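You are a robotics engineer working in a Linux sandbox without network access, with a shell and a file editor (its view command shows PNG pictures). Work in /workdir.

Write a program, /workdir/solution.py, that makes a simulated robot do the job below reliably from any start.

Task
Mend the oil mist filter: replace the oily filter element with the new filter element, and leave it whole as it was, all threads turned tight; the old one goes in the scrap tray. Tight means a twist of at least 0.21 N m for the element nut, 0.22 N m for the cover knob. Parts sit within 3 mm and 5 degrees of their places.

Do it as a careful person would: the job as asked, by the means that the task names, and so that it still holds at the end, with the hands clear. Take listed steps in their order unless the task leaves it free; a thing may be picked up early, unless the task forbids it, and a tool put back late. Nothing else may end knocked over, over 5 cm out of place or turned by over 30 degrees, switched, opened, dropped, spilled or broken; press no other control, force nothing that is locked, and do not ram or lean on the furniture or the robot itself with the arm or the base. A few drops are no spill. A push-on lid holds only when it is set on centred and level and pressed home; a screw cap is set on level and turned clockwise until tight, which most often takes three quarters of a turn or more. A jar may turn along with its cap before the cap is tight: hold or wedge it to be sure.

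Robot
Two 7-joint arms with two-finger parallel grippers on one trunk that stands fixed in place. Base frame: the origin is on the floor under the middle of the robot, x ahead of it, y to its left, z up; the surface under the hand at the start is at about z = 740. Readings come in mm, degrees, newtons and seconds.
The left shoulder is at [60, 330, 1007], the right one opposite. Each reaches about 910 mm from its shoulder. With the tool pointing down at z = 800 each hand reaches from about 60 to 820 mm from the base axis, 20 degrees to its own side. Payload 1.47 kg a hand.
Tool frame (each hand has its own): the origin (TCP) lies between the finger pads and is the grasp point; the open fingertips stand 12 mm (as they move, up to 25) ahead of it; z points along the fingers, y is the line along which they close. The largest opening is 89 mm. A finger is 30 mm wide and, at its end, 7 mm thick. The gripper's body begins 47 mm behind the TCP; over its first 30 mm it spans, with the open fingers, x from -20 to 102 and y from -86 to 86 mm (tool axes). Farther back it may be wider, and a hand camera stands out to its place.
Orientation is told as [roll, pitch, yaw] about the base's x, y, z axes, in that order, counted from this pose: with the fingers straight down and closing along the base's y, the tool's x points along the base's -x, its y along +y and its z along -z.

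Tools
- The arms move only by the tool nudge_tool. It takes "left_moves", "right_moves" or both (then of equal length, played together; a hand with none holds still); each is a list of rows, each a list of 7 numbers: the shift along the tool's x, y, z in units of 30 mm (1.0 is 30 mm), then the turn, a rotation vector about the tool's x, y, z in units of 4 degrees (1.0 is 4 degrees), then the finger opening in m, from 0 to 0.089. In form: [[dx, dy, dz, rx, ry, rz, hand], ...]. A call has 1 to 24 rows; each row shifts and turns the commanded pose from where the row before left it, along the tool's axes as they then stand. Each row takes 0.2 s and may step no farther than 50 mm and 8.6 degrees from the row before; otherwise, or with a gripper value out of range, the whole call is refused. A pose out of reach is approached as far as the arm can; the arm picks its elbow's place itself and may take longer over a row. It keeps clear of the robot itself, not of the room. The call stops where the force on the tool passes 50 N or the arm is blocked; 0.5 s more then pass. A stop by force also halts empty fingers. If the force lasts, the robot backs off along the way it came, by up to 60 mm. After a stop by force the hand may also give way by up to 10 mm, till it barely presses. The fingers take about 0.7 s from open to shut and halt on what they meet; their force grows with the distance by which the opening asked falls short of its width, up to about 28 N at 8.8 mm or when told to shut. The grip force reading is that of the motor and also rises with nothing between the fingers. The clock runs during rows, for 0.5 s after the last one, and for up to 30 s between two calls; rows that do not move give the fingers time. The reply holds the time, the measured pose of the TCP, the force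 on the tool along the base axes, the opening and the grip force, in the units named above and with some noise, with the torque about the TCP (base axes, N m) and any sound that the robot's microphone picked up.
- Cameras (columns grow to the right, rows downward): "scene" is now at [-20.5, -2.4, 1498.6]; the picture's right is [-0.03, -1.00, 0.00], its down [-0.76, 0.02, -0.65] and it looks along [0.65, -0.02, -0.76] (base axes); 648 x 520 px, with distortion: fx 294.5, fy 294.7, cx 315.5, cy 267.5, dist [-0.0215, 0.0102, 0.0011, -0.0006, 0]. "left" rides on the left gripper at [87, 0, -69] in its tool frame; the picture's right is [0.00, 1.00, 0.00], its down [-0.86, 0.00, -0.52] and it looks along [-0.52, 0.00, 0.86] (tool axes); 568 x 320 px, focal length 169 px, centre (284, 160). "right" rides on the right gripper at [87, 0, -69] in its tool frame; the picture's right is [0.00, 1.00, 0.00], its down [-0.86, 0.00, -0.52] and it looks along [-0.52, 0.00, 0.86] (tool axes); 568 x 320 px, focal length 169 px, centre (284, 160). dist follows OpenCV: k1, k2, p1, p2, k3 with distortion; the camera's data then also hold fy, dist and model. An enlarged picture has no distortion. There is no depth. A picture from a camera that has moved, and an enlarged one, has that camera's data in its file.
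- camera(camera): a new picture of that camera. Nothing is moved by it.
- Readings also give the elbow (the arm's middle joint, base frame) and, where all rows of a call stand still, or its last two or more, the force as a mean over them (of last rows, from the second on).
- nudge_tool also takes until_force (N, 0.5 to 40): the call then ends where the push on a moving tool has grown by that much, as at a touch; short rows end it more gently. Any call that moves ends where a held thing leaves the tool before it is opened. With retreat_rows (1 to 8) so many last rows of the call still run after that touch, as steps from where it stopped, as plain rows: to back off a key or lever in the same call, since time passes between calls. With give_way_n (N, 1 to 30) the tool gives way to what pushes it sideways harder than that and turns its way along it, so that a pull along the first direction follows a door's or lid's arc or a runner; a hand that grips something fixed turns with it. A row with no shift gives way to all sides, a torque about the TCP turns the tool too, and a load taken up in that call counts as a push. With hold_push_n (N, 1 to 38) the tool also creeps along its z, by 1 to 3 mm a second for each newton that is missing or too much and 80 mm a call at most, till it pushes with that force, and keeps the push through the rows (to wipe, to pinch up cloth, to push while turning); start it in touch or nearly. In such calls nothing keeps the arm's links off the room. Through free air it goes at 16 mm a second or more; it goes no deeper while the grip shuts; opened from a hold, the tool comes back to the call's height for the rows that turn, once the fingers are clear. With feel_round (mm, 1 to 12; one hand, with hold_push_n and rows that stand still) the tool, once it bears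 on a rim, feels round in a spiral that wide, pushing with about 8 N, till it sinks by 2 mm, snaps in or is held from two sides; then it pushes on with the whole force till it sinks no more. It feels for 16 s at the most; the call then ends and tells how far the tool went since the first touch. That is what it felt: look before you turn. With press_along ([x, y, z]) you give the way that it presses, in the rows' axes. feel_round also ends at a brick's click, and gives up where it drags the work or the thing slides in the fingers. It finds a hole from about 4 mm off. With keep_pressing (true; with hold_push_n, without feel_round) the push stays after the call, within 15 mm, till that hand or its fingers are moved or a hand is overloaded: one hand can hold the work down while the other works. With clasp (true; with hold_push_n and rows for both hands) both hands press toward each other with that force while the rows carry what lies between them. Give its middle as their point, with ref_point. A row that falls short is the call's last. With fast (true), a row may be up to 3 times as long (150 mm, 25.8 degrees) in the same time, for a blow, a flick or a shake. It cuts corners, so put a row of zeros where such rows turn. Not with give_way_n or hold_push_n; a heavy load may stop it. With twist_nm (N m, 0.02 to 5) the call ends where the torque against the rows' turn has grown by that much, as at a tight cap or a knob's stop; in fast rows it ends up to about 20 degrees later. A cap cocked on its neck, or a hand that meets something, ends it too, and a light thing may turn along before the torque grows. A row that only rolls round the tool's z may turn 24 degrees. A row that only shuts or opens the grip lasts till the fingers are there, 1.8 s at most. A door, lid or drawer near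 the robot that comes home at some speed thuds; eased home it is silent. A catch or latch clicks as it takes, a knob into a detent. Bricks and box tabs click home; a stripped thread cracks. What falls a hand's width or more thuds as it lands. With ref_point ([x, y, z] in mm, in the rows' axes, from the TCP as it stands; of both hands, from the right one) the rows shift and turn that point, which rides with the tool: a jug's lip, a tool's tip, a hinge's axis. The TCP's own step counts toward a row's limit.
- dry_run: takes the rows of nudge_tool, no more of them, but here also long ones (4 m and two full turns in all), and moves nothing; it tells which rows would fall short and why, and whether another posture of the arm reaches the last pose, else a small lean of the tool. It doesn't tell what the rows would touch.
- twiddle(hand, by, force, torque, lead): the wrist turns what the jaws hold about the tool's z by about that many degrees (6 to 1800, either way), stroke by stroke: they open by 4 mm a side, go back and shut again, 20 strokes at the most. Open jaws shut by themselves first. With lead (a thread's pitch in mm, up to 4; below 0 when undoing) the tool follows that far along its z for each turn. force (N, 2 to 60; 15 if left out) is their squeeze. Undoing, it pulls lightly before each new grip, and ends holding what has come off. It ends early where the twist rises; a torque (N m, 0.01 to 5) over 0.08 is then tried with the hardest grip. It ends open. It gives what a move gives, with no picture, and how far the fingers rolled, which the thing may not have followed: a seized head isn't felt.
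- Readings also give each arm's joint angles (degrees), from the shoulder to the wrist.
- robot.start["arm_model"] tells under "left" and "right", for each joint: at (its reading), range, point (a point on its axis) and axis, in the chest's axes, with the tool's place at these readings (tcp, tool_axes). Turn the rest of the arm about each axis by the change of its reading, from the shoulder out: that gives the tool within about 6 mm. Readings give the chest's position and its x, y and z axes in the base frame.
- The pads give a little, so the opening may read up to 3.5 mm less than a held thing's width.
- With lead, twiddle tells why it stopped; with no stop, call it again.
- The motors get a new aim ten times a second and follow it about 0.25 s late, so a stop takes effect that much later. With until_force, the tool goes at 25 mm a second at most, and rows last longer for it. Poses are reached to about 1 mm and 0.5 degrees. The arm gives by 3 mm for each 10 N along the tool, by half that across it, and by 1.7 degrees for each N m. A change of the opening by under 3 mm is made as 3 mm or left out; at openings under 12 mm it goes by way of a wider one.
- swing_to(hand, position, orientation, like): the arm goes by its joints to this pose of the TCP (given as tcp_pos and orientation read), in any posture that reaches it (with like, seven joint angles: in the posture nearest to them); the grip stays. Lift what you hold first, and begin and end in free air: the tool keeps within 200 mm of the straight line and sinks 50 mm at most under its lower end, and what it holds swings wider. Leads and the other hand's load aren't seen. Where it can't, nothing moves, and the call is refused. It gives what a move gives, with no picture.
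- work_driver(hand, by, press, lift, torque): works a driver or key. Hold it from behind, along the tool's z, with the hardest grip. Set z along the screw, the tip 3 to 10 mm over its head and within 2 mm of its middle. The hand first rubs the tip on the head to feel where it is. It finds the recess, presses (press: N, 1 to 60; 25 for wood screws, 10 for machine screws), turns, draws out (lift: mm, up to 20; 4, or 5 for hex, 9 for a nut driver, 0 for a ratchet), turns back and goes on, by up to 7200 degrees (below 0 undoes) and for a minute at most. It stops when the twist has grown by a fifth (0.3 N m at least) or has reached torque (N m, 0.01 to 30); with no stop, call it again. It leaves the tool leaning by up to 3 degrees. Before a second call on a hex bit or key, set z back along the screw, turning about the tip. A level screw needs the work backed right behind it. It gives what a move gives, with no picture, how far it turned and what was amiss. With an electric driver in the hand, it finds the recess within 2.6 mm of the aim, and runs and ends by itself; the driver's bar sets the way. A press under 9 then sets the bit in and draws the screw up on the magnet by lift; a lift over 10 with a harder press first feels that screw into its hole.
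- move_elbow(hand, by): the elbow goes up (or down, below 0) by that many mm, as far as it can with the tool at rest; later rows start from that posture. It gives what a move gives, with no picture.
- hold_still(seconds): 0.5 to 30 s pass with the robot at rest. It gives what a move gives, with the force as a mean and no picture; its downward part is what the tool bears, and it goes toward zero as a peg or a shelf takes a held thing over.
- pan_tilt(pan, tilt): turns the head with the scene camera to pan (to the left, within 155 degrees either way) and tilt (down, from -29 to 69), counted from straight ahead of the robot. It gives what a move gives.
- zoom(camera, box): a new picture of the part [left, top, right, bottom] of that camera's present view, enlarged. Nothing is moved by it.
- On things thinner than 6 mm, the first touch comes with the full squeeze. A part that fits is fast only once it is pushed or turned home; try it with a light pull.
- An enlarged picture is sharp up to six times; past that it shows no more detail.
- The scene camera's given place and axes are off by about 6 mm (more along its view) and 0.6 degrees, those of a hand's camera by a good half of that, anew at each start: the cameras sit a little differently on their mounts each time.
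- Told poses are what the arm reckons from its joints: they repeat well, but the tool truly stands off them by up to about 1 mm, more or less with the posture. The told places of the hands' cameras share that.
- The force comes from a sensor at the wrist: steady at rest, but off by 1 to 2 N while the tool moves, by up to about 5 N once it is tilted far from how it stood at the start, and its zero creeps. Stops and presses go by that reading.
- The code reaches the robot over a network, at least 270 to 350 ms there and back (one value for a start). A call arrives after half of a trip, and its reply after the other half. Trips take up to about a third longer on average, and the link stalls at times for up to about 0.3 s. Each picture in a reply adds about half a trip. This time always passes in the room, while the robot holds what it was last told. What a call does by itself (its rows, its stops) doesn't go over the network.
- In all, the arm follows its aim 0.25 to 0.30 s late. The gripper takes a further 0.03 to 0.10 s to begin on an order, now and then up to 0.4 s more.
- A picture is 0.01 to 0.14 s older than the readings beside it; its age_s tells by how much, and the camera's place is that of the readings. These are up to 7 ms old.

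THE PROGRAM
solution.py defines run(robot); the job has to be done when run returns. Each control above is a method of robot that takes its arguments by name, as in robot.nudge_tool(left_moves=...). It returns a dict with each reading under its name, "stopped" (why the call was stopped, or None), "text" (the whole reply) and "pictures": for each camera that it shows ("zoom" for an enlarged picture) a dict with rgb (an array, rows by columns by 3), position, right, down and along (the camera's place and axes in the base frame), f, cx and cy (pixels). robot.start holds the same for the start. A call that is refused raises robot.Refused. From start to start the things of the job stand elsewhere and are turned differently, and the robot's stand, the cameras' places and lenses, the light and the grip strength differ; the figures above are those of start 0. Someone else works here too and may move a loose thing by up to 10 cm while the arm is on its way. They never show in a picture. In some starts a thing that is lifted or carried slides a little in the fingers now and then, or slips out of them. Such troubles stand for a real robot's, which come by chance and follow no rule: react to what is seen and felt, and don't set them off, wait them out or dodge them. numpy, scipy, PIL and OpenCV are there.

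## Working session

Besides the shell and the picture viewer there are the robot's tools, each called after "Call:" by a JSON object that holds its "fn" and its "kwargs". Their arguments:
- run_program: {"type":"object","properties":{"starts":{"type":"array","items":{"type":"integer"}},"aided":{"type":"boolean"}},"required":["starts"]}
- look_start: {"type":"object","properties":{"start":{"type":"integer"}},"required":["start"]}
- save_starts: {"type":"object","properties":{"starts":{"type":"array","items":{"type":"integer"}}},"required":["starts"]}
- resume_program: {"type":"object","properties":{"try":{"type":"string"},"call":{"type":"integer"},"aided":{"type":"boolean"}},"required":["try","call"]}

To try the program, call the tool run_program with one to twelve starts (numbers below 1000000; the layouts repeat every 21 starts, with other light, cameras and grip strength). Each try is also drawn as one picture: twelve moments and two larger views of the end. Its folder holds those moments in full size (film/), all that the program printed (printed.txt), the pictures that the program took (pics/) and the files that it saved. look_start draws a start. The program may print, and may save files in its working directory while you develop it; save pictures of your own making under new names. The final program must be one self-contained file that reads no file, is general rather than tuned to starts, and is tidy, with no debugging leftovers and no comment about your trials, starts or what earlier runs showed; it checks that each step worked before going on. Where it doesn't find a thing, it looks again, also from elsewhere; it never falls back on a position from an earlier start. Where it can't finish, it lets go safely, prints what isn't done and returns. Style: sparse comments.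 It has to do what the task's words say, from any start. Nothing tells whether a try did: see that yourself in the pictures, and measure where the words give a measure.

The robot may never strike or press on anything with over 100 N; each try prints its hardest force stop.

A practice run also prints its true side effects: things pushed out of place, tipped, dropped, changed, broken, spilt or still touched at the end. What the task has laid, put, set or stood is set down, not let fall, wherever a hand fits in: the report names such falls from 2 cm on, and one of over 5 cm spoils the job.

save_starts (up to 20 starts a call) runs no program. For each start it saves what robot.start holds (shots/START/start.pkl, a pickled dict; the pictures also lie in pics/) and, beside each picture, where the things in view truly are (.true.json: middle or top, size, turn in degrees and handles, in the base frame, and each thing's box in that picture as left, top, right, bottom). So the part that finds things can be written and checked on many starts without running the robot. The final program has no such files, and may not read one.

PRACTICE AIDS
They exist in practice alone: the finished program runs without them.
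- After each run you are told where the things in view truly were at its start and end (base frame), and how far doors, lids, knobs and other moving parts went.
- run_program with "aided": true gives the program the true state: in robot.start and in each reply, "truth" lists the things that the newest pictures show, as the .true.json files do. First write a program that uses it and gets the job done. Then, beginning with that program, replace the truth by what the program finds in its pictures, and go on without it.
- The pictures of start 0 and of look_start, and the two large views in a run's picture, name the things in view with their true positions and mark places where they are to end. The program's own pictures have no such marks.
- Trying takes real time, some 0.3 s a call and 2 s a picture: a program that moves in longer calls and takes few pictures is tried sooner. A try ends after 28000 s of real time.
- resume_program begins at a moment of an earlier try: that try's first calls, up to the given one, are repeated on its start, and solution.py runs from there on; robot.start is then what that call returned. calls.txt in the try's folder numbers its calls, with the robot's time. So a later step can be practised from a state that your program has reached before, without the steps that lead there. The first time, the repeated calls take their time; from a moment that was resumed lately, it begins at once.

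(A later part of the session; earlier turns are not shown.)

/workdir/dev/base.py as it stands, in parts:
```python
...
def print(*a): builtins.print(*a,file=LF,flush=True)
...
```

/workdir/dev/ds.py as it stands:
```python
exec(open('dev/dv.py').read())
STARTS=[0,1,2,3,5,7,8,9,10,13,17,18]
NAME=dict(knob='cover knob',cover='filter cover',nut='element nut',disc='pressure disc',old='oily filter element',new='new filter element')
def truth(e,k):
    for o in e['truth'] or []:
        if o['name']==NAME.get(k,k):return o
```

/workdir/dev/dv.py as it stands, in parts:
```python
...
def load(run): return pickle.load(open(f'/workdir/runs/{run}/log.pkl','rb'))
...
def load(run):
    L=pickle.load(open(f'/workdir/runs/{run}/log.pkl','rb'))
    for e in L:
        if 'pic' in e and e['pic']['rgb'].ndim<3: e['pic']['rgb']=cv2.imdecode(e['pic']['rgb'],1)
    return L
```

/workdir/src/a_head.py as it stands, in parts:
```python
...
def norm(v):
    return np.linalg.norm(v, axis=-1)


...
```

```bash
cd /workdir && python3 - <<'E'
exec(open('dev/t4.py').read())
for s in STARTS[:6]:
    L=pickle.load(open(f'runs/009_start{s}/log.pkl','rb'))
    A=[];b=[];M=[]
    for e in L:
        p=e['pic'];C=np.array([p['right'],p['down'],p['along']]).T
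        A.append(np.c_[np.eye(3),e['R']]);b.append(np.array(p['position'])-e['p']);M.append(Rot.from_matrix(e['R'].T@C).as_euler('xyz',degrees=True))
    A=np.vstack(A);b=np.concatenate(b);x=least_squares(lambda x:A@x-b,np.zeros(6),loss='soft_l1',f_scale=.2).x;r=(A@x-b).reshape(-1,3)
    print(s,x,np.percentile(norm(r),[50,90,100]),np.median(M,0),np.std(M,0))
E
python3 - <<'E'
import pickle,numpy as np
np.set_printoptions(precision=2,suppress=True)
s=pickle.load(open('/workdir/shots/3/start.pkl','rb'));print([k for k in s]);print({k:v for k,v in s['pictures']['left'].items() if k!='rgb'})
E
grep -h -o "heard.*\|stopped.*" runs/00[5-9]*/log.txt runs/00[2-5]*/printed.txt | grep -v "'truth'" | cut -c1-150 | sed 's/[0-9.]\+/N/g' | sort | uniq -c | sort -rn | head -20
```

```text
0 [ -0.21  -0.57  -0.71  86.83  -0.01 -69.33] [0.3  0.51 0.83] [-31.13  -0.03  90.04] [0.03 0.03 0.04]
1 [  0.21   0.53  -0.65  86.78   0.16 -69.51] [0.31 0.67 2.09] [-31.14   0.04  90.03] [0.05 0.03 0.05]
2 [  0.41  -0.36  -0.15  86.58  -0.12 -69.18] [0.29 0.46 0.82] [-31.16   0.03  89.97] [0.05 0.04 0.06]
3 [  0.64   0.5   -0.59  86.59   0.19 -69.34] [0.27 0.53 0.72] [-31.23   0.01  90.04] [0.04 0.05 0.04]
5 [  0.61   0.13  -0.91  86.87   0.08 -69.77] [0.3  0.53 0.97] [-31.13   0.09  89.98] [0.05 0.05 0.05]
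7 [ -0.22  -0.43  -0.41  86.5    0.13 -69.19] [0.21 0.57 0.69] [-31.08   0.03  89.99] [0.04 0.03 0.03]
['stopped', 'text', 'clock', 'left_tcp_pos', 'left_orientation', 'left_wrist_force', 'left_torque', 'left_opening', 'left_grasp_force', 'left_joint angles', 'left_elbow', 'right_tcp_pos', 'right_orientation', 'right_wrist_force', 'right_torque', 'right_opening', 'right_grasp_force', 'right_joint angles', 'right_elbow', 'chest position', 'chest axes', 'head pan, tilt', 'pictures', 'arm_model']
{'position': array([ 263.3,  177.2, 1213.8]), 'right': array([0., 1., 0.]), 'down': array([ 0.86, -0.  ,  0.52]), 'along': array([ 0.52,  0.  , -0.86]), 'f': 168.7, 'cx': 284.0, 'cy': 160.0, 'age_s': 0.09}
     52 heard: thud
     21 stopped in row N (left hand): the force on the tool changed by as much
     12 stopped in row N (left hand): the force on the tool changed by as much as was asked; the commanded pose now lies on the row's line, as far along as th
     12 stopped in row N (left hand): the force on the tool changed by as much as was asked; the commanded pose now lies on the row's line
      5 stopped in row N (left hand): the torque grew by the amount asked; the commanded pose is now the measured one
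      4 stopped in row N (left hand): the held thing left the tool; the commanded pose is now the measured one
      4 stopped in row N (left hand): the arm was blocked; the commanded pose is now the measured one
      4 heard: thud, thud
      3 stopped in row N (left hand): the force on the tool passed its limit at N N (the readings are from after the stop); the commanded pose is now the mea
      2 stopped: the twist at the wrist rose to the torque asked for
      2 stopped in row N (left hand): the torque grew by the amount asked; the
      1 stopped: it has come off its thread and is still held']
      1 stopped in row N (left hand): the arm was blocked (hand on something outside); the commanded pose is now the measured one
      1 heard: thud stopped in row N (left hand): the held thing left the tool; the commanded pose is now the measured one
```

```bash
cd /workdir && ls -la . src dev && cat src/a_head.py src/b_parts.py
```

```text
.:
total 56
drwxr-xr-x  8 agent agent 4096 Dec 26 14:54 .
drwxr-xr-x 22 root  root  4096 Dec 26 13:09 ..
drwxr-xr-x  2 agent agent 4096 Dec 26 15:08 dev
-rw-r--r--  1 agent agent  762 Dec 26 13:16 mont.py
drwxr-xr-x  2 agent agent 4096 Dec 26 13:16 pics
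drwxr-xr-x 30 agent agent 4096 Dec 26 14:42 runs
drwxr-xr-x 22 agent agent 4096 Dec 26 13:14 shots
-rw-r--r--  1 agent agent 8899 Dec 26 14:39 solution.py
drwxr-xr-x  2 agent agent 4096 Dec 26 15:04 src
drwxr-xr-x  3 agent agent 4096 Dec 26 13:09 start0
-rw-r--r--  1 agent agent  793 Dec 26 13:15 tab.py

dev:
total 164
drwxr-xr-x 2 agent agent  4096 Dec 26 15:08 .
drwxr-xr-x 8 agent agent  4096 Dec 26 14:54 ..
-rw-r--r-- 1 agent agent  4641 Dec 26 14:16 base.py
-rw-r--r-- 1 agent agent   220 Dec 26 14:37 cal2_006_start0.pkl
-rw-r--r-- 1 agent agent   220 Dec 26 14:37 cal2_006_start13.pkl
-rw-r--r-- 1 agent agent   220 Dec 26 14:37 cal2_006_start5.pkl
-rw-r--r-- 1 agent agent  1932 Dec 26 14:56 cal9.pkl
-rw-r--r-- 1 agent agent   220 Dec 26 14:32 cal_006_start0.pkl
-rw-r--r-- 1 agent agent   220 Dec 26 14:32 cal_006_start10.pkl
-rw-r--r-- 1 agent agent   220 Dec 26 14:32 cal_006_start13.pkl
-rw-r--r-- 1 agent agent   220 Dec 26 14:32 cal_006_start5.pkl
-rw-r--r-- 1 agent agent   300 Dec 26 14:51 ds.py
-rw-r--r-- 1 agent agent  1153 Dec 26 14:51 dv.py
-rw-r--r-- 1 agent agent   895 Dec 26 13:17 e1.py
-rw-r--r-- 1 agent agent  1017 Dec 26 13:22 e2.py
-rw-r--r-- 1 agent agent  3220 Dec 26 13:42 e3.py
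-rw-r--r-- 1 agent agent  2748 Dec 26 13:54 e4.py
-rw-r--r-- 1 agent agent  2953 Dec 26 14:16 e5.py
-rw-r--r-- 1 agent agent  4258 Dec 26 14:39 e6.py
-rwxr-xr-x 1 agent agent   104 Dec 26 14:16 fl.sh
-rw-r--r-- 1 agent agent  1713 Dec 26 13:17 kin.py
-rw-r--r-- 1 agent agent 12260 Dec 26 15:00 pose9.pkl
-rw-r--r-- 1 agent agent   663 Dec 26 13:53 show.py
-rw-r--r-- 1 agent agent   469 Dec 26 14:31 t1.py
-rw-r--r-- 1 agent agent  2563 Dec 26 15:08 t10.py
-rw-r--r-- 1 agent agent   629 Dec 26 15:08 t11.py
-rw-r--r-- 1 agent agent   805 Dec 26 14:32 t2.py
-rw-r--r-- 1 agent agent  3003 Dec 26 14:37 t3.py
-rw-r--r-- 1 agent agent  1639 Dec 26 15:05 t4.py
-rw-r--r-- 1 agent agent   797 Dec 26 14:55 t5.py
-rw-r--r-- 1 agent agent   964 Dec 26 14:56 t6.py
-rw-r--r-- 1 agent agent   761 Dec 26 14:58 t7.py
-rw-r--r-- 1 agent agent  1164 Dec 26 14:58 t8.py
-rw-r--r-- 1 agent agent  1710 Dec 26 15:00 t9.py
-rw-r--r-- 1 agent agent  1708 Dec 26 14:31 vis.py
-rw-r--r-- 1 agent agent  5123 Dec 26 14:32 vis2.py

src:
total 44
drwxr-xr-x 2 agent agent 4096 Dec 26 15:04 .
drwxr-xr-x 8 agent agent 4096 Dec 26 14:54 ..
-rw-r--r-- 1 agent agent 1317 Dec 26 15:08 a_head.py
-rw-r--r-- 1 agent agent 4192 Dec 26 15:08 b_parts.py
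-rw-r--r-- 1 agent agent 9045 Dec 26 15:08 c_view.py
-rw-r--r-- 1 agent agent 7662 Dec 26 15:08 d_find.py
-rw-r--r-- 1 agent agent  925 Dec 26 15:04 e_hand.py
"""Replaces the element of the oil mist filter. Lengths are in mm, angles in degrees, poses in the base frame."""
from collections import namedtuple
from functools import cached_property

import cv2
import numpy as np
from scipy.optimize import least_squares
from scipy.spatial.transform import Rotation as Rot

UP = np.array([0.0, 0.0, 1.0])
TABLE, BOARD, BOARD_DEPTH = 740.0, 750.0, 330.0

Pose = namedtuple('Pose', 'centre axis')
Tool = namedtuple('Tool', 'at axes')


class Trouble(Exception):
    """A step did not work."""


class Slipped(Trouble):
    """The hand has lost what it held."""


def norm(v):
    return np.linalg.norm(v, axis=-1)


def unit(v):
    return v / (norm(v)[..., None] + 1e-9)


def turn(axis, angle):
    return Rot.from_rotvec(np.multiply(axis, angle), degrees=True).as_matrix()


def angle_between(a, b):
    return np.degrees(np.arccos(np.clip(a @ b, -1, 1)))


def turn_onto(a, b):
    return turn(unit(np.cross(a, b)), angle_between(a, b))


def heading(angle):
    angle = np.radians(angle)
    return np.stack([np.cos(angle), np.sin(angle), np.zeros_like(angle)], -1)


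def grid(*ranges):
    return np.stack(np.meshgrid(*ranges, indexing='ij'), -1).reshape(-1, len(ranges))


BENCH = grid(np.arange(200.0, 1000, 2.5), np.arange(-500.0, 800, 2.5), [0.0]).reshape(320, 520, 3)


# The elevations of the eye from which a circle on a turned part can be seen.
TOP, FOOT, SIDE, ANY = (-90, 180), (-180, 90), (-65, 65), (-180, 180)
TOP_FACE, FOOT_FACE, BOSS = (25, 155), (-155, -25), (-180, 22)

# Bounds of log brightness, log red/green and log blue/green, all against the grey board.
COLOURS = {
    'black': ((-9, -0.42), (-0.15, 0.13), (-0.13, 0.11)),
    'blue': ((-9, 9), (-9, -0.12), (0.2, 9)),
    'brass': ((-9, 9), (-0.08, 0.32), (-9, -0.22)),
    'brown': ((-9, 0), (0.25, 0.7), (-9, -0.22)),
    'pale': ((-0.5, 9), (-0.12, 0.13), (-0.2, 0.08)),
    'red': ((-9, 9), (0.55, 9), (-0.4, 0.4)),
    'grey': ((-1.2, 0.5), (-0.11, 0.11), (-0.11, 0.11)),
}


class Shape:
    """A turned shape: its circular edges, straight walls and painted circles, with heights counted from its middle."""

    def __init__(self, rings, walls=(), paint=()):
        self.rings, self.walls, self.paint = list(rings), list(walls), list(paint)

    def marks(self, step):
        """Rows of radius, height, bearing, lowest and highest eye, side of a wall (or 0) and colour (or -1)."""
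        rows = []
        for r, h, seen, *colour in self.rings + self.paint:
            n = max(6, int(2 * np.pi * r / step / (2 if colour else 1)))
            shade = list(COLOURS).index(colour[0]) if colour else -1
            rows += [(r, h, (k + 0.5) * 2 * np.pi / n, *np.radians(seen), 0, shade) for k in range(n)]
        for r, low, high in self.walls:
            n = max(1, round((high - low) / step))
            rows += [(r, low + (k + 0.5) * (high - low) / n, 0, -4, 4, side, -1) for k in range(n) for side in (-1, 1)]
        return np.array(rows, np.float32).T

    def raised(self, by):
        return Shape([(r, h + by, seen) for r, h, seen in self.rings], [(r, a + by, b + by) for r, a, b in self.walls],
                     [(r, h + by, seen, colour) for r, h, seen, colour in self.paint])

    def __add__(self, other):
        return Shape(self.rings + other.rings, self.walls + other.walls, self.paint + other.paint)


def element_shape(pleats):
    return Shape([(22.8, 30, TOP), (22.8, -30, FOOT), (10.3, 30, TOP_FACE), (10.3, -30, FOOT_FACE),
                  (21.5, 26, SIDE), (21.5, -26, SIDE)], [(22.5, -30, 30)],
                 [(17, 30, TOP_FACE, 'black'), (17, -30, FOOT_FACE, 'black'),
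                  (21, 12, SIDE, pleats), (21, 0, SIDE, pleats), (21, -12, SIDE, pleats)])


KNOB_SHAPE = Shape([(16.5, 10.5, (-60, 65)), (16.5, 10.5, (120, 180)), (17.6, 8.5, (85, 120)), (17.1, -6, FOOT),
                    (8.3, -10.5, BOSS), (3.6, -10.5, FOOT_FACE)], [(17.6, -6, 9)],
                   [(11, 10.5, TOP_FACE, 'black'), (13, -6.5, FOOT_FACE, 'black'), (17, 2, SIDE, 'black')])
NUT_SHAPE = Shape([(13.5, 8, TOP), (4.5, 8, TOP_FACE), (13.5, -4, FOOT), (7.5, -8, BOSS), (4.5, -8, FOOT_FACE)],
                  [(13.8, -4, 8)], [(9, 8, TOP_FACE, 'brass'), (11, -4, FOOT_FACE, 'brass'), (13.5, 2, SIDE, 'brass')])
DISC_SHAPE = Shape([(21.6, 4, TOP), (5.5, 4, TOP_FACE), (21.6, -4, FOOT), (5.5, -4, FOOT_FACE)], [(22, -4, 4)],
                   [(14, 4, TOP_FACE, 'blue'), (14, -4, FOOT_FACE, 'blue'), (22, 0, SIDE, 'blue')])
COVER_SHAPE = Shape([(29, 45.5, ANY), (34, -48, FOOT), (34, -44, TOP), (27, -48, FOOT_FACE)], [(29, -42, 46)])
HOUSING_SHAPE = Shape([(45.8, 57, TOP), (36.5, 58, TOP_FACE)])
ROD_SHAPE = Shape([(2.6, 157, TOP)], [(3, 138, 156)])


class Part:
    """A part of the filter. The seat is the height of its middle over the board when it is fitted."""

    def __init__(self, name, shape, radius, half, seat):
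        self.name, self.shape, self.radius, self.half, self.seat = name, shape, radius, half, seat
        self.girth = max(radius, *(ring[0] for ring in shape.rings))
        self.size = np.hypot(radius, half)
        self.symmetric = name in ('pressure disc', 'oily element', 'new element')


KNOB = Part('cover knob', KNOB_SHAPE, 18, 10.5, 158.5)
COVER = Part('filter cover', COVER_SHAPE, 29, 48, 100)
NUT = Part('element nut', NUT_SHAPE, 14, 8, 128)
DISC = Part('pressure disc', DISC_SHAPE, 22, 4, 116)
OLD = Part('oily element', element_shape('brown'), 23, 30, 82)
NEW = Part('new element', element_shape('pale'), 23, 30, 82)
```

```bash
cd /workdir && cat src/c_view.py src/d_find.py src/e_hand.py
```

```text
class View:
    """A picture with its camera. The mount is the camera's error of place and aim; the white is the board's colour."""

    def __init__(self, picture, mount, white):
        self.rgb = np.asarray(picture['rgb'], np.float32)
        self.told_at = np.array(picture['position'], float)
        self.told_axes = Rot.from_matrix(np.array([picture[k] for k in ('right', 'down', 'along')]).T).as_matrix()
        self.f, self.mid = picture['f'], np.array([picture['cx'], picture['cy']], float)
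        self.white = white
        self.blind = np.zeros(self.rgb.shape[:2], np.uint8)
        self.cues = {}
        self.correct(mount)

    def correct(self, mount):
        self.at = self.told_at + self.told_axes @ mount[:3]
        self.axes = self.told_axes @ turn(mount[3:], 1)

    def project(self, points):
        v = (points - self.at) @ self.axes
        return v[..., :2] / np.maximum(v[..., 2:], 1.0) * self.f + self.mid - 0.5

    def ground(self, uv, z):
        uv = (np.asarray(uv, float) + 0.5 - self.mid) / self.f
        ray = np.concatenate([uv, np.ones(uv.shape[:-1] + (1,))], -1) @ self.axes.T
        return self.at + ray * (z - self.at[2]) / np.minimum(ray[..., 2:], -1e-3)

    def scale(self, point):
        return self.f / max((point - self.at) @ self.axes[:, 2], 20.0)

    def hide(self, points):
        hull = cv2.convexHull(np.clip(self.project(points), -9999, 9999).astype(np.int32))
        cv2.fillConvexPoly(self.blind, hull, 1)

    def pixels(self, uv):
        """The row and column of each place, and whether the picture shows the room there."""
        height, width = self.blind.shape
        col = np.clip(uv[..., 0] + 0.5, 0, width - 1).astype(np.int32)
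        row = np.clip(uv[..., 1] + 0.5, 0, height - 1).astype(np.int32)
        return row, col, (col > 1) & (row > 1) & (col < width - 2) & (row < height - 2) & (self.blind[row, col] == 0)

    @cached_property
    def smooth(self):
        return cv2.GaussianBlur(self.rgb, (0, 0), 1.0)

    def sample(self, uv):
        uv = uv.astype(np.float32)
        return cv2.remap(self.smooth, uv[..., 0], uv[..., 1], cv2.INTER_LINEAR, borderMode=cv2.BORDER_REPLICATE)

    @cached_property
    def colours(self):
        r, g, b = np.log((self.smooth + 4) / (self.white + 4)).transpose(2, 0, 1)
        features = ((r + g + b) / 3, 0.25), (r - g, 0.1), (b - g, 0.1)
        return {name: np.prod([np.clip(0.5 + np.minimum(x - low, high - x) / soft, 0, 1)
                               for (x, soft), (low, high) in zip(features, bounds)], 0).astype(np.float32)
                for name, bounds in COLOURS.items()}

    def cue_maps(self, slack):
        """Edge evidence in eight directions, spread over the slack (pixels) and less in clutter; then the colours."""
        slack = int(np.clip(round(slack), 1, 12))
        if slack not in self.cues:
            shade = np.log(cv2.GaussianBlur(self.rgb, (0, 0), 0.6 + 0.12 * slack) + 25)
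            gx, gy = cv2.Sobel(shade, -1, 1, 0), cv2.Sobel(shade, -1, 0, 1)
            slope = np.array([norm(gx * np.sin(a) - gy * np.cos(a)) for a in np.arange(8) * np.pi / 8], np.float32)
            edges = np.maximum(slope - np.roll(slope, 4, 0), 0) ** 2
            edges /= edges + (2.5 * np.median(slope[:, ::4, ::4]) + 0.02) ** 2
            edges *= (slope.max(0) / (cv2.dilate(slope.max(0), np.ones((3, 3))) + 1e-6)) ** 3
            pad = cv2.getStructuringElement(cv2.MORPH_ELLIPSE, (slack + 1 | 1,) * 2)
            edges = np.array([cv2.GaussianBlur(cv2.dilate(e, pad), (0, 0), 0.4 + 0.25 * slack) for e in edges])
            clutter = cv2.GaussianBlur(edges.mean(0), (0, 0), 6 + 3 * slack)
            self.cues[slack] = np.concatenate([edges - clutter, list(self.colours.values())])
        return self.cues[slack]


def outline(marks, centres, axes, eye):
    """For each pose: the points of the marks, their tangents, and whether they show to the eye."""
    r, h, bearing, low, high, side, _ = marks
    to_eye = (eye - centres).astype(np.float32)
    axes = axes.astype(np.float32)
    above = (to_eye * axes).sum(-1, keepdims=True)
    radial = to_eye - above * axes + np.float32([1e-3, 2e-3, 3e-3])
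    away = norm(radial)[:, None]
    frame = np.stack([unit(radial), np.cross(axes, unit(radial)), axes], 1)
    wall = side != 0
    bearing = bearing + side * np.arccos(np.minimum(r / away, 1))
    c, s = np.cos(bearing), np.sin(bearing)
    elevation = np.arctan2(above - h, away * c - r)
    shows = (elevation >= low) & (elevation <= high) & (~wall | (away > 1.2 * r))
    points = np.stack([r * c, r * s, h + 0 * c], -1) @ frame + centres[:, None].astype(np.float32)
    return points, np.stack([-s * ~wall, c * ~wall, wall + 0 * c], -1) @ frame, shows


def match(views, shape, centres, axes, slack, step=8.0):
    """How well the pictures bear out the shape in each pose, from 0 to 1; edges may be off by the slack."""
    marks = shape.marks(step)
    colour = marks[6].astype(np.int32)
    kinds = (colour[:, None] == np.unique(colour)).astype(np.float32)
    found, sought = np.zeros((2, len(centres), kinds.shape[1]))
    for view in views:
        scale = view.scale(np.median(centres, 0))
        maps = view.cue_maps(2 * slack * scale)
        for k in range(0, len(centres), 2000):
            batch = slice(k, k + 2000)
            points, tangents, shows = outline(marks, centres[batch], axes[batch], view.at)
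            uv = view.project(points)
            run = view.project(points + tangents) - uv
            direction = np.round(np.arctan2(run[..., 1], run[..., 0]) * (8 / np.pi)).astype(np.int32) % 8
            row, col, in_view = view.pixels(uv)
            weight = shows * np.where(colour < 0, norm(run) / scale, 1) * np.where(in_view, 1, 0.25)
            found[batch] += (maps[np.where(colour < 0, direction, 8 + colour), row, col] * in_view * weight) @ kinds
            sought[batch] += weight @ kinds
    paint = (found[:, 1:] + 1.6) / (sought[:, 1:] + 2)
    return found[:, 0] / (sought[:, 0] + 1e-6) * np.prod(0.25 + 0.75 * paint, 1)


def find_edges(view, uv, normal, reach):
    """Along each normal, the offset (pixels) of the likeliest edge within reach, and its strength from 0 to 1."""
    steps = np.arange(-np.ceil(reach) - 2, np.ceil(reach) + 2.1, 0.5)
    along = np.stack([-normal[:, 1], normal[:, 0]], -1)
    line = uv[:, None] + normal[:, None] * steps[None, :, None]
    shade = sum(view.sample(line + k * along[:, None]) for k in (-2.0, 0.0, 2.0)) / 3
    slope = norm(shade[:, 4:] - shade[:, :-4])
    steps = steps[2:-2]
    strength = slope / (slope + 3.0 + 0.02 * shade.mean((1, 2))[:, None])
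    peak = np.zeros_like(slope, bool)
    peak[:, 1:-1] = (slope[:, 1:-1] >= slope[:, :-2]) & (slope[:, 1:-1] > slope[:, 2:])
    best = np.argmax(peak * (0.02 * np.log1p(slope) + strength) * np.exp(-0.35 * (steps / reach) ** 2), 1)
    best = np.clip(best, 1, len(steps) - 2)
    row = np.arange(len(uv))
    a, b, c = slope[row, best - 1], slope[row, best], slope[row, best + 1]
    shift = np.clip(0.25 * (a - c) / np.minimum(a - 2 * b + c, -1e-6), -0.5, 0.5)
    return steps[best] + shift, strength[row, best] * peak[row, best]


def fit_edges(views, shape, place, start, spread, reaches=(2.5, 1.8, 1.2, 0.8), usual=0.0):
    """Fits the numbers that place() makes a pose of, near their usual values, so that the outline lies on edges."""
    marks = shape.marks(1.5)
    marks = marks[:, marks[6] < 0]
    x = np.array(start, float)
    for reach in reaches:
        centre, axis = place(x)
        found = []
        for view in views:
            points, tangents, shows = (a[0] for a in outline(marks, centre[None], axis[None], view.at))
            uv, scale = view.project(points), view.scale(centre)
            run = view.project(points + 0.2 * tangents) - uv
            keep = shows & view.pixels(uv)[2]
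            if keep.sum() > 10:
                uv, run = uv[keep], run[keep]
                normal = unit(run[:, ::-1] * [1, -1])
                shift, strength = find_edges(view, uv, normal, max(reach * scale, 1.5))
                weight = strength ** 2 * np.minimum(norm(run) * 5 / scale, 1)
                soft = np.full(len(uv), np.hypot(0.15 + 0.2 * reach, 0.6 / scale))
                found.append((view, points[keep] - centre, uv + normal * shift[:, None], normal / scale, weight, soft))
        if not found:
            break
        weight, soft = (np.concatenate([f[k] for f in found]) for k in (4, 5))

        def misses(y):
            c, a = place(y)
            lean = turn_onto(axis, a)
            return np.concatenate([((v.project(c + off @ lean.T) - uv) * n).sum(1) for v, off, uv, n, *_ in found])

        prior = 8.0 / np.square(spread)
        for _ in range(4):
            miss = misses(x)
            slope = np.array([misses(x + d) - miss for d in 0.05 * np.eye(len(x))]) / 0.05
            pull = slope * weight / (1 + (miss / soft) ** 2) ** 2 / soft ** 2
            x = x - np.linalg.solve(pull @ slope.T + np.diag(prior), pull @ miss + prior * (x - usual))
    return x


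def best_upright(views, shape, centre, reach, slack):
    """The best matching place for an upright shape at the centre's height and within reach of it, with its score."""
    span = np.arange(-reach, reach + 0.1, slack)
    centres = centre + grid(span, span, [0.0])
    scores = match(views, shape, centres, np.tile(UP, (len(centres), 1)), slack, min(3 + 2 * slack, 8))
    return centres[scores.argmax()], scores.max()


def score_of(views, shape, pose):
    return float(match(views, shape, pose.centre[None], pose.axis[None], 0.8, 3.0)[0])


def calibrate(views, filter_at):
    """Finds the filter's place and the camera's mount from views of the knob taken all round it."""
    knob = filter_at + KNOB.seat * UP
    seen = [v.project(best_upright([v], KNOB.shape, knob, 20, 1.0)[0] + KNOB.half * UP) for v in views]
    start, spread = np.r_[filter_at, np.zeros(6)], np.array([10, 10, 2, 4, 4, 4, 0.4, 0.4, 0.4])

    def place(x):
        for view in views:
            view.correct(x[3:])
        return Pose(x[:3], UP)

    def misses(x):
        top = place(x).centre + (KNOB.seat + KNOB.half) * UP
        return np.concatenate([(v.project(top) - uv) / v.scale(top) for v, uv in zip(views, seen)] + [(x - start) / spread])

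    x = least_squares(misses, start, loss='soft_l1').x
    shape = KNOB.shape.raised(KNOB.seat) + HOUSING_SHAPE
    x = fit_edges(views, shape, place, x, spread, (3, 2.5, 2, 1.5, 1, 0.8), start)
    knob = Pose(place(x).centre + KNOB.seat * UP, UP)
    return x[:3], x[3:], min(score_of([v], KNOB.shape, knob) for v in views)


def evolve(views, part, centres, axes, slacks=(4.0, 3.0, 2.0, 1.4, 1.0)):
    """Breeds the best of the given poses into ever better ones."""
    rng = np.random.default_rng(0)
    for slack in slacks:
        best = np.argsort(-match(views, part.shape, centres, axes, slack, 3 + 1.5 * slack))[:80].repeat(50)
        stray = rng.uniform(0, slack, (len(best), 1)) * (np.arange(len(best)) % 50 > 0)[:, None]
        centres = centres[best] + stray * rng.normal(size=(len(best), 3))
        axes = unit(axes[best] + stray * 1.5 / part.size * rng.normal(size=(len(best), 3)))
    best = match(views, part.shape, centres, axes, slacks[-1], 4.0).argmax()
    return Pose(centres[best], axes[best])


def fit_pose(views, shape, pose, shift=(3, 3, 3), lean=5.0):
    """Refines a pose, which is expected to be right within the given shifts and lean."""
    across = turn_onto(UP, pose.axis * np.copysign(1, pose.axis[2]))[:, :2]

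    def place(x):
        return Pose(pose.centre + x[:3], turn(across @ x[3:], 1) @ pose.axis)

    return place(fit_edges(views, shape, place, np.zeros(5), np.r_[shift, lean, lean]))


def board_colour(view):
    """The colour of the grey board: that of most of the bench in front of the robot that is not green."""
    row, col, in_view = view.pixels(view.project(grid(np.arange(480, 800, 8.0), np.arange(-150, 450, 8.0), [BOARD])))
    rgb = view.smooth[row[in_view], col[in_view]]
    return np.median(rgb[rgb[:, 1] < 0.53 * (rgb[:, 0] + rgb[:, 2])], 0)


def plan_view(view, values, z):
    """The values that the picture has over the bench's map at this height; 0 where it shows nothing."""
    row, col, in_view = view.pixels(view.project(BENCH + z * UP))
    return values[row, col] * in_view


def patches(mask):
    """The outlines of a map's patches in the base frame, the largest first."""
    mask = cv2.morphologyEx(mask.astype(np.uint8), cv2.MORPH_OPEN, np.ones((4, 4)))
    found = sorted(cv2.findContours(mask, cv2.RETR_EXTERNAL, cv2.CHAIN_APPROX_NONE)[0], key=cv2.contourArea, reverse=True)
    return [BENCH[c[:, 0, 1], c[:, 0, 0], :2].astype(np.float32) for c in found]


class Box:
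    """An upright box round the given outline, with its longer side first."""

    def __init__(self, points, low, high):
        middle, (a, b), yaw = cv2.minAreaRect(points)
        self.centre = np.array([*middle, (low + high) / 2])
        self.half = np.array([max(a, b), min(a, b), high - low]) / 2
        self.axes = turn(UP, yaw if a > b else yaw + 90)

    def corners(self, margin=0.0):
        return self.centre + (grid((-1, 1), (-1, 1), (-1, 1)) * (self.half + margin)) @ self.axes.T

    def outside(self, points):
        """How far the points lie outside the box's ground plan."""
        return (np.abs((points - self.centre) @ self.axes) - self.half)[..., :2].max(-1)


def find_tray(view):
    red = view.colours['red']
    for points in patches(np.minimum(plan_view(view, red, BOARD + 2), plan_view(view, red, BOARD + 35)) > 0.5):
        tray = Box(points, BOARD, BOARD + 35)
        if norm(tray.half[:2] - [64, 49]) < 8:
            return tray
    return None


def find_board(view, filter_at):
    """The board's far side merges with the leaflet, so that side is reckoned from its depth."""
    for points in patches((plan_view(view, view.colours['grey'], BOARD) > 0.5) & (BENCH[..., 0] < filter_at[0] + 110)):
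        board = Box(points, TABLE, BOARD)
        if board.outside(filter_at) < 0 and board.half[0] > 250:
            board.axes[:, 1] *= np.sign(board.axes[0, 1])
            board.centre += (BOARD_DEPTH / 2 - board.half[1]) * board.axes[:, 1]
            board.half[1] = BOARD_DEPTH / 2
            return board
    return None


def resting_poses(view, part, floor, count):
    """The likeliest poses, well apart, of the part standing or lying on the given points of the floor."""
    large = part.size > 30
    ways = [(part.half, UP), (part.half, -UP)] + [(part.girth, a) for a in heading(np.arange(0, 180, 12 if large else 20))]
    tints = [view.colours[mark[3]] for mark in part.shape.paint] or [np.ones_like(view.blind)]
    tinted = cv2.dilate(np.max(tints, 0), np.ones((9, 9))) > 0.5
    centres, axes = [], []
    for height, axis in ways:
        row, col, in_view = view.pixels(view.project(floor + height * UP))
        centres.append(floor[in_view & tinted[row, col]] + height * UP)
        axes.append(np.tile(axis, (len(centres[-1]), 1)))
    centres, axes = np.vstack(centres), np.vstack(axes)
    scores = match([view], part.shape, centres, axes, 2.5, part.size / 5) if len(centres) else np.zeros(1)
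    poses = []
    while len(poses) < count and scores.max() > 0.05:
        poses.append(Pose(centres[scores.argmax()], axes[scores.argmax()]))
        scores[norm(centres - poses[-1].centre) < part.size] = 0
    return poses


def any_pose(views, part, near, rise):
    """The best pose of the part on the first view's line of sight to a point, up to the given rise above it."""
    rng = np.random.default_rng(0)
    sight = views[0].at - near
    centres = near + rng.uniform(-12, rise, (40000, 1)) * sight / sight[2] + rng.normal(size=(40000, 3)) * part.size * [0.3, 0.3, 0]
    pose = evolve(views, part, centres, unit(rng.normal(size=(40000, 3))), (5.0, 4.0, 3.0, 2.0, 1.4, 1.0))
    if part.symmetric:
        return fit_pose(views, part.shape, Pose(pose.centre, pose.axis * np.copysign(1, pose.axis[2])))
    shifts = np.linspace(-8, 8, 100)[:, None] * pose.axis
    over = evolve(views, part, pose.centre + shifts, np.tile(-pose.axis, (100, 1)), (2.0, 1.4, 1.0))
    return max((fit_pose(views, part.shape, p) for p in (pose, over)), key=lambda p: way_up_score(views, part, p))


def way_up_score(views, part, pose):
    """The score of a pose, with more weight on the boss under a knob or nut where that should be in sight."""
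    score = score_of(views, part.shape, pose)
    boss = Shape([ring for ring in part.shape.rings if ring[2] == BOSS])
    if boss.rings and any(unit(v.at - pose.centre) @ pose.axis < 0.1 for v in views):
        score += score_of(views, boss, pose) - 0.2
    return score


def tips(opening):
    """How far the fingertips stand ahead of the TCP."""
    return np.sqrt(55 ** 2 - (opening / 2 - 9.035) ** 2) - 30.04


def hand_blocks(opening):
    """The corners of the pads, links and palm in the tool frame, as the hand's camera sees them."""
    end, inner = tips(opening), opening / 2
    blocks = [grid((-15.5, 15.5), (inner - 0.5, inner + 8), (end - 55, end + 1)),
              grid((-11, 11), (inner, inner + 13), (end - 55, end - 16)),
              np.vstack([grid((-12, 12), (inner + 5, inner + 28), (end - 60, end - 38)), grid((-14, 14), (15, 66), (-85,))])]
    return blocks + [b * [1, -1, 1] for b in blocks] + [grid((-20, 36), (-48, 48), (-70, -45))]


def cylinder(pose, radius, half):
    rim = radius * heading(np.arange(0, 360, 20)) @ turn_onto(UP, pose.axis * np.copysign(1, pose.axis[2])).T
    return pose.centre + np.vstack([rim + half * pose.axis, rim - half * pose.axis])
```

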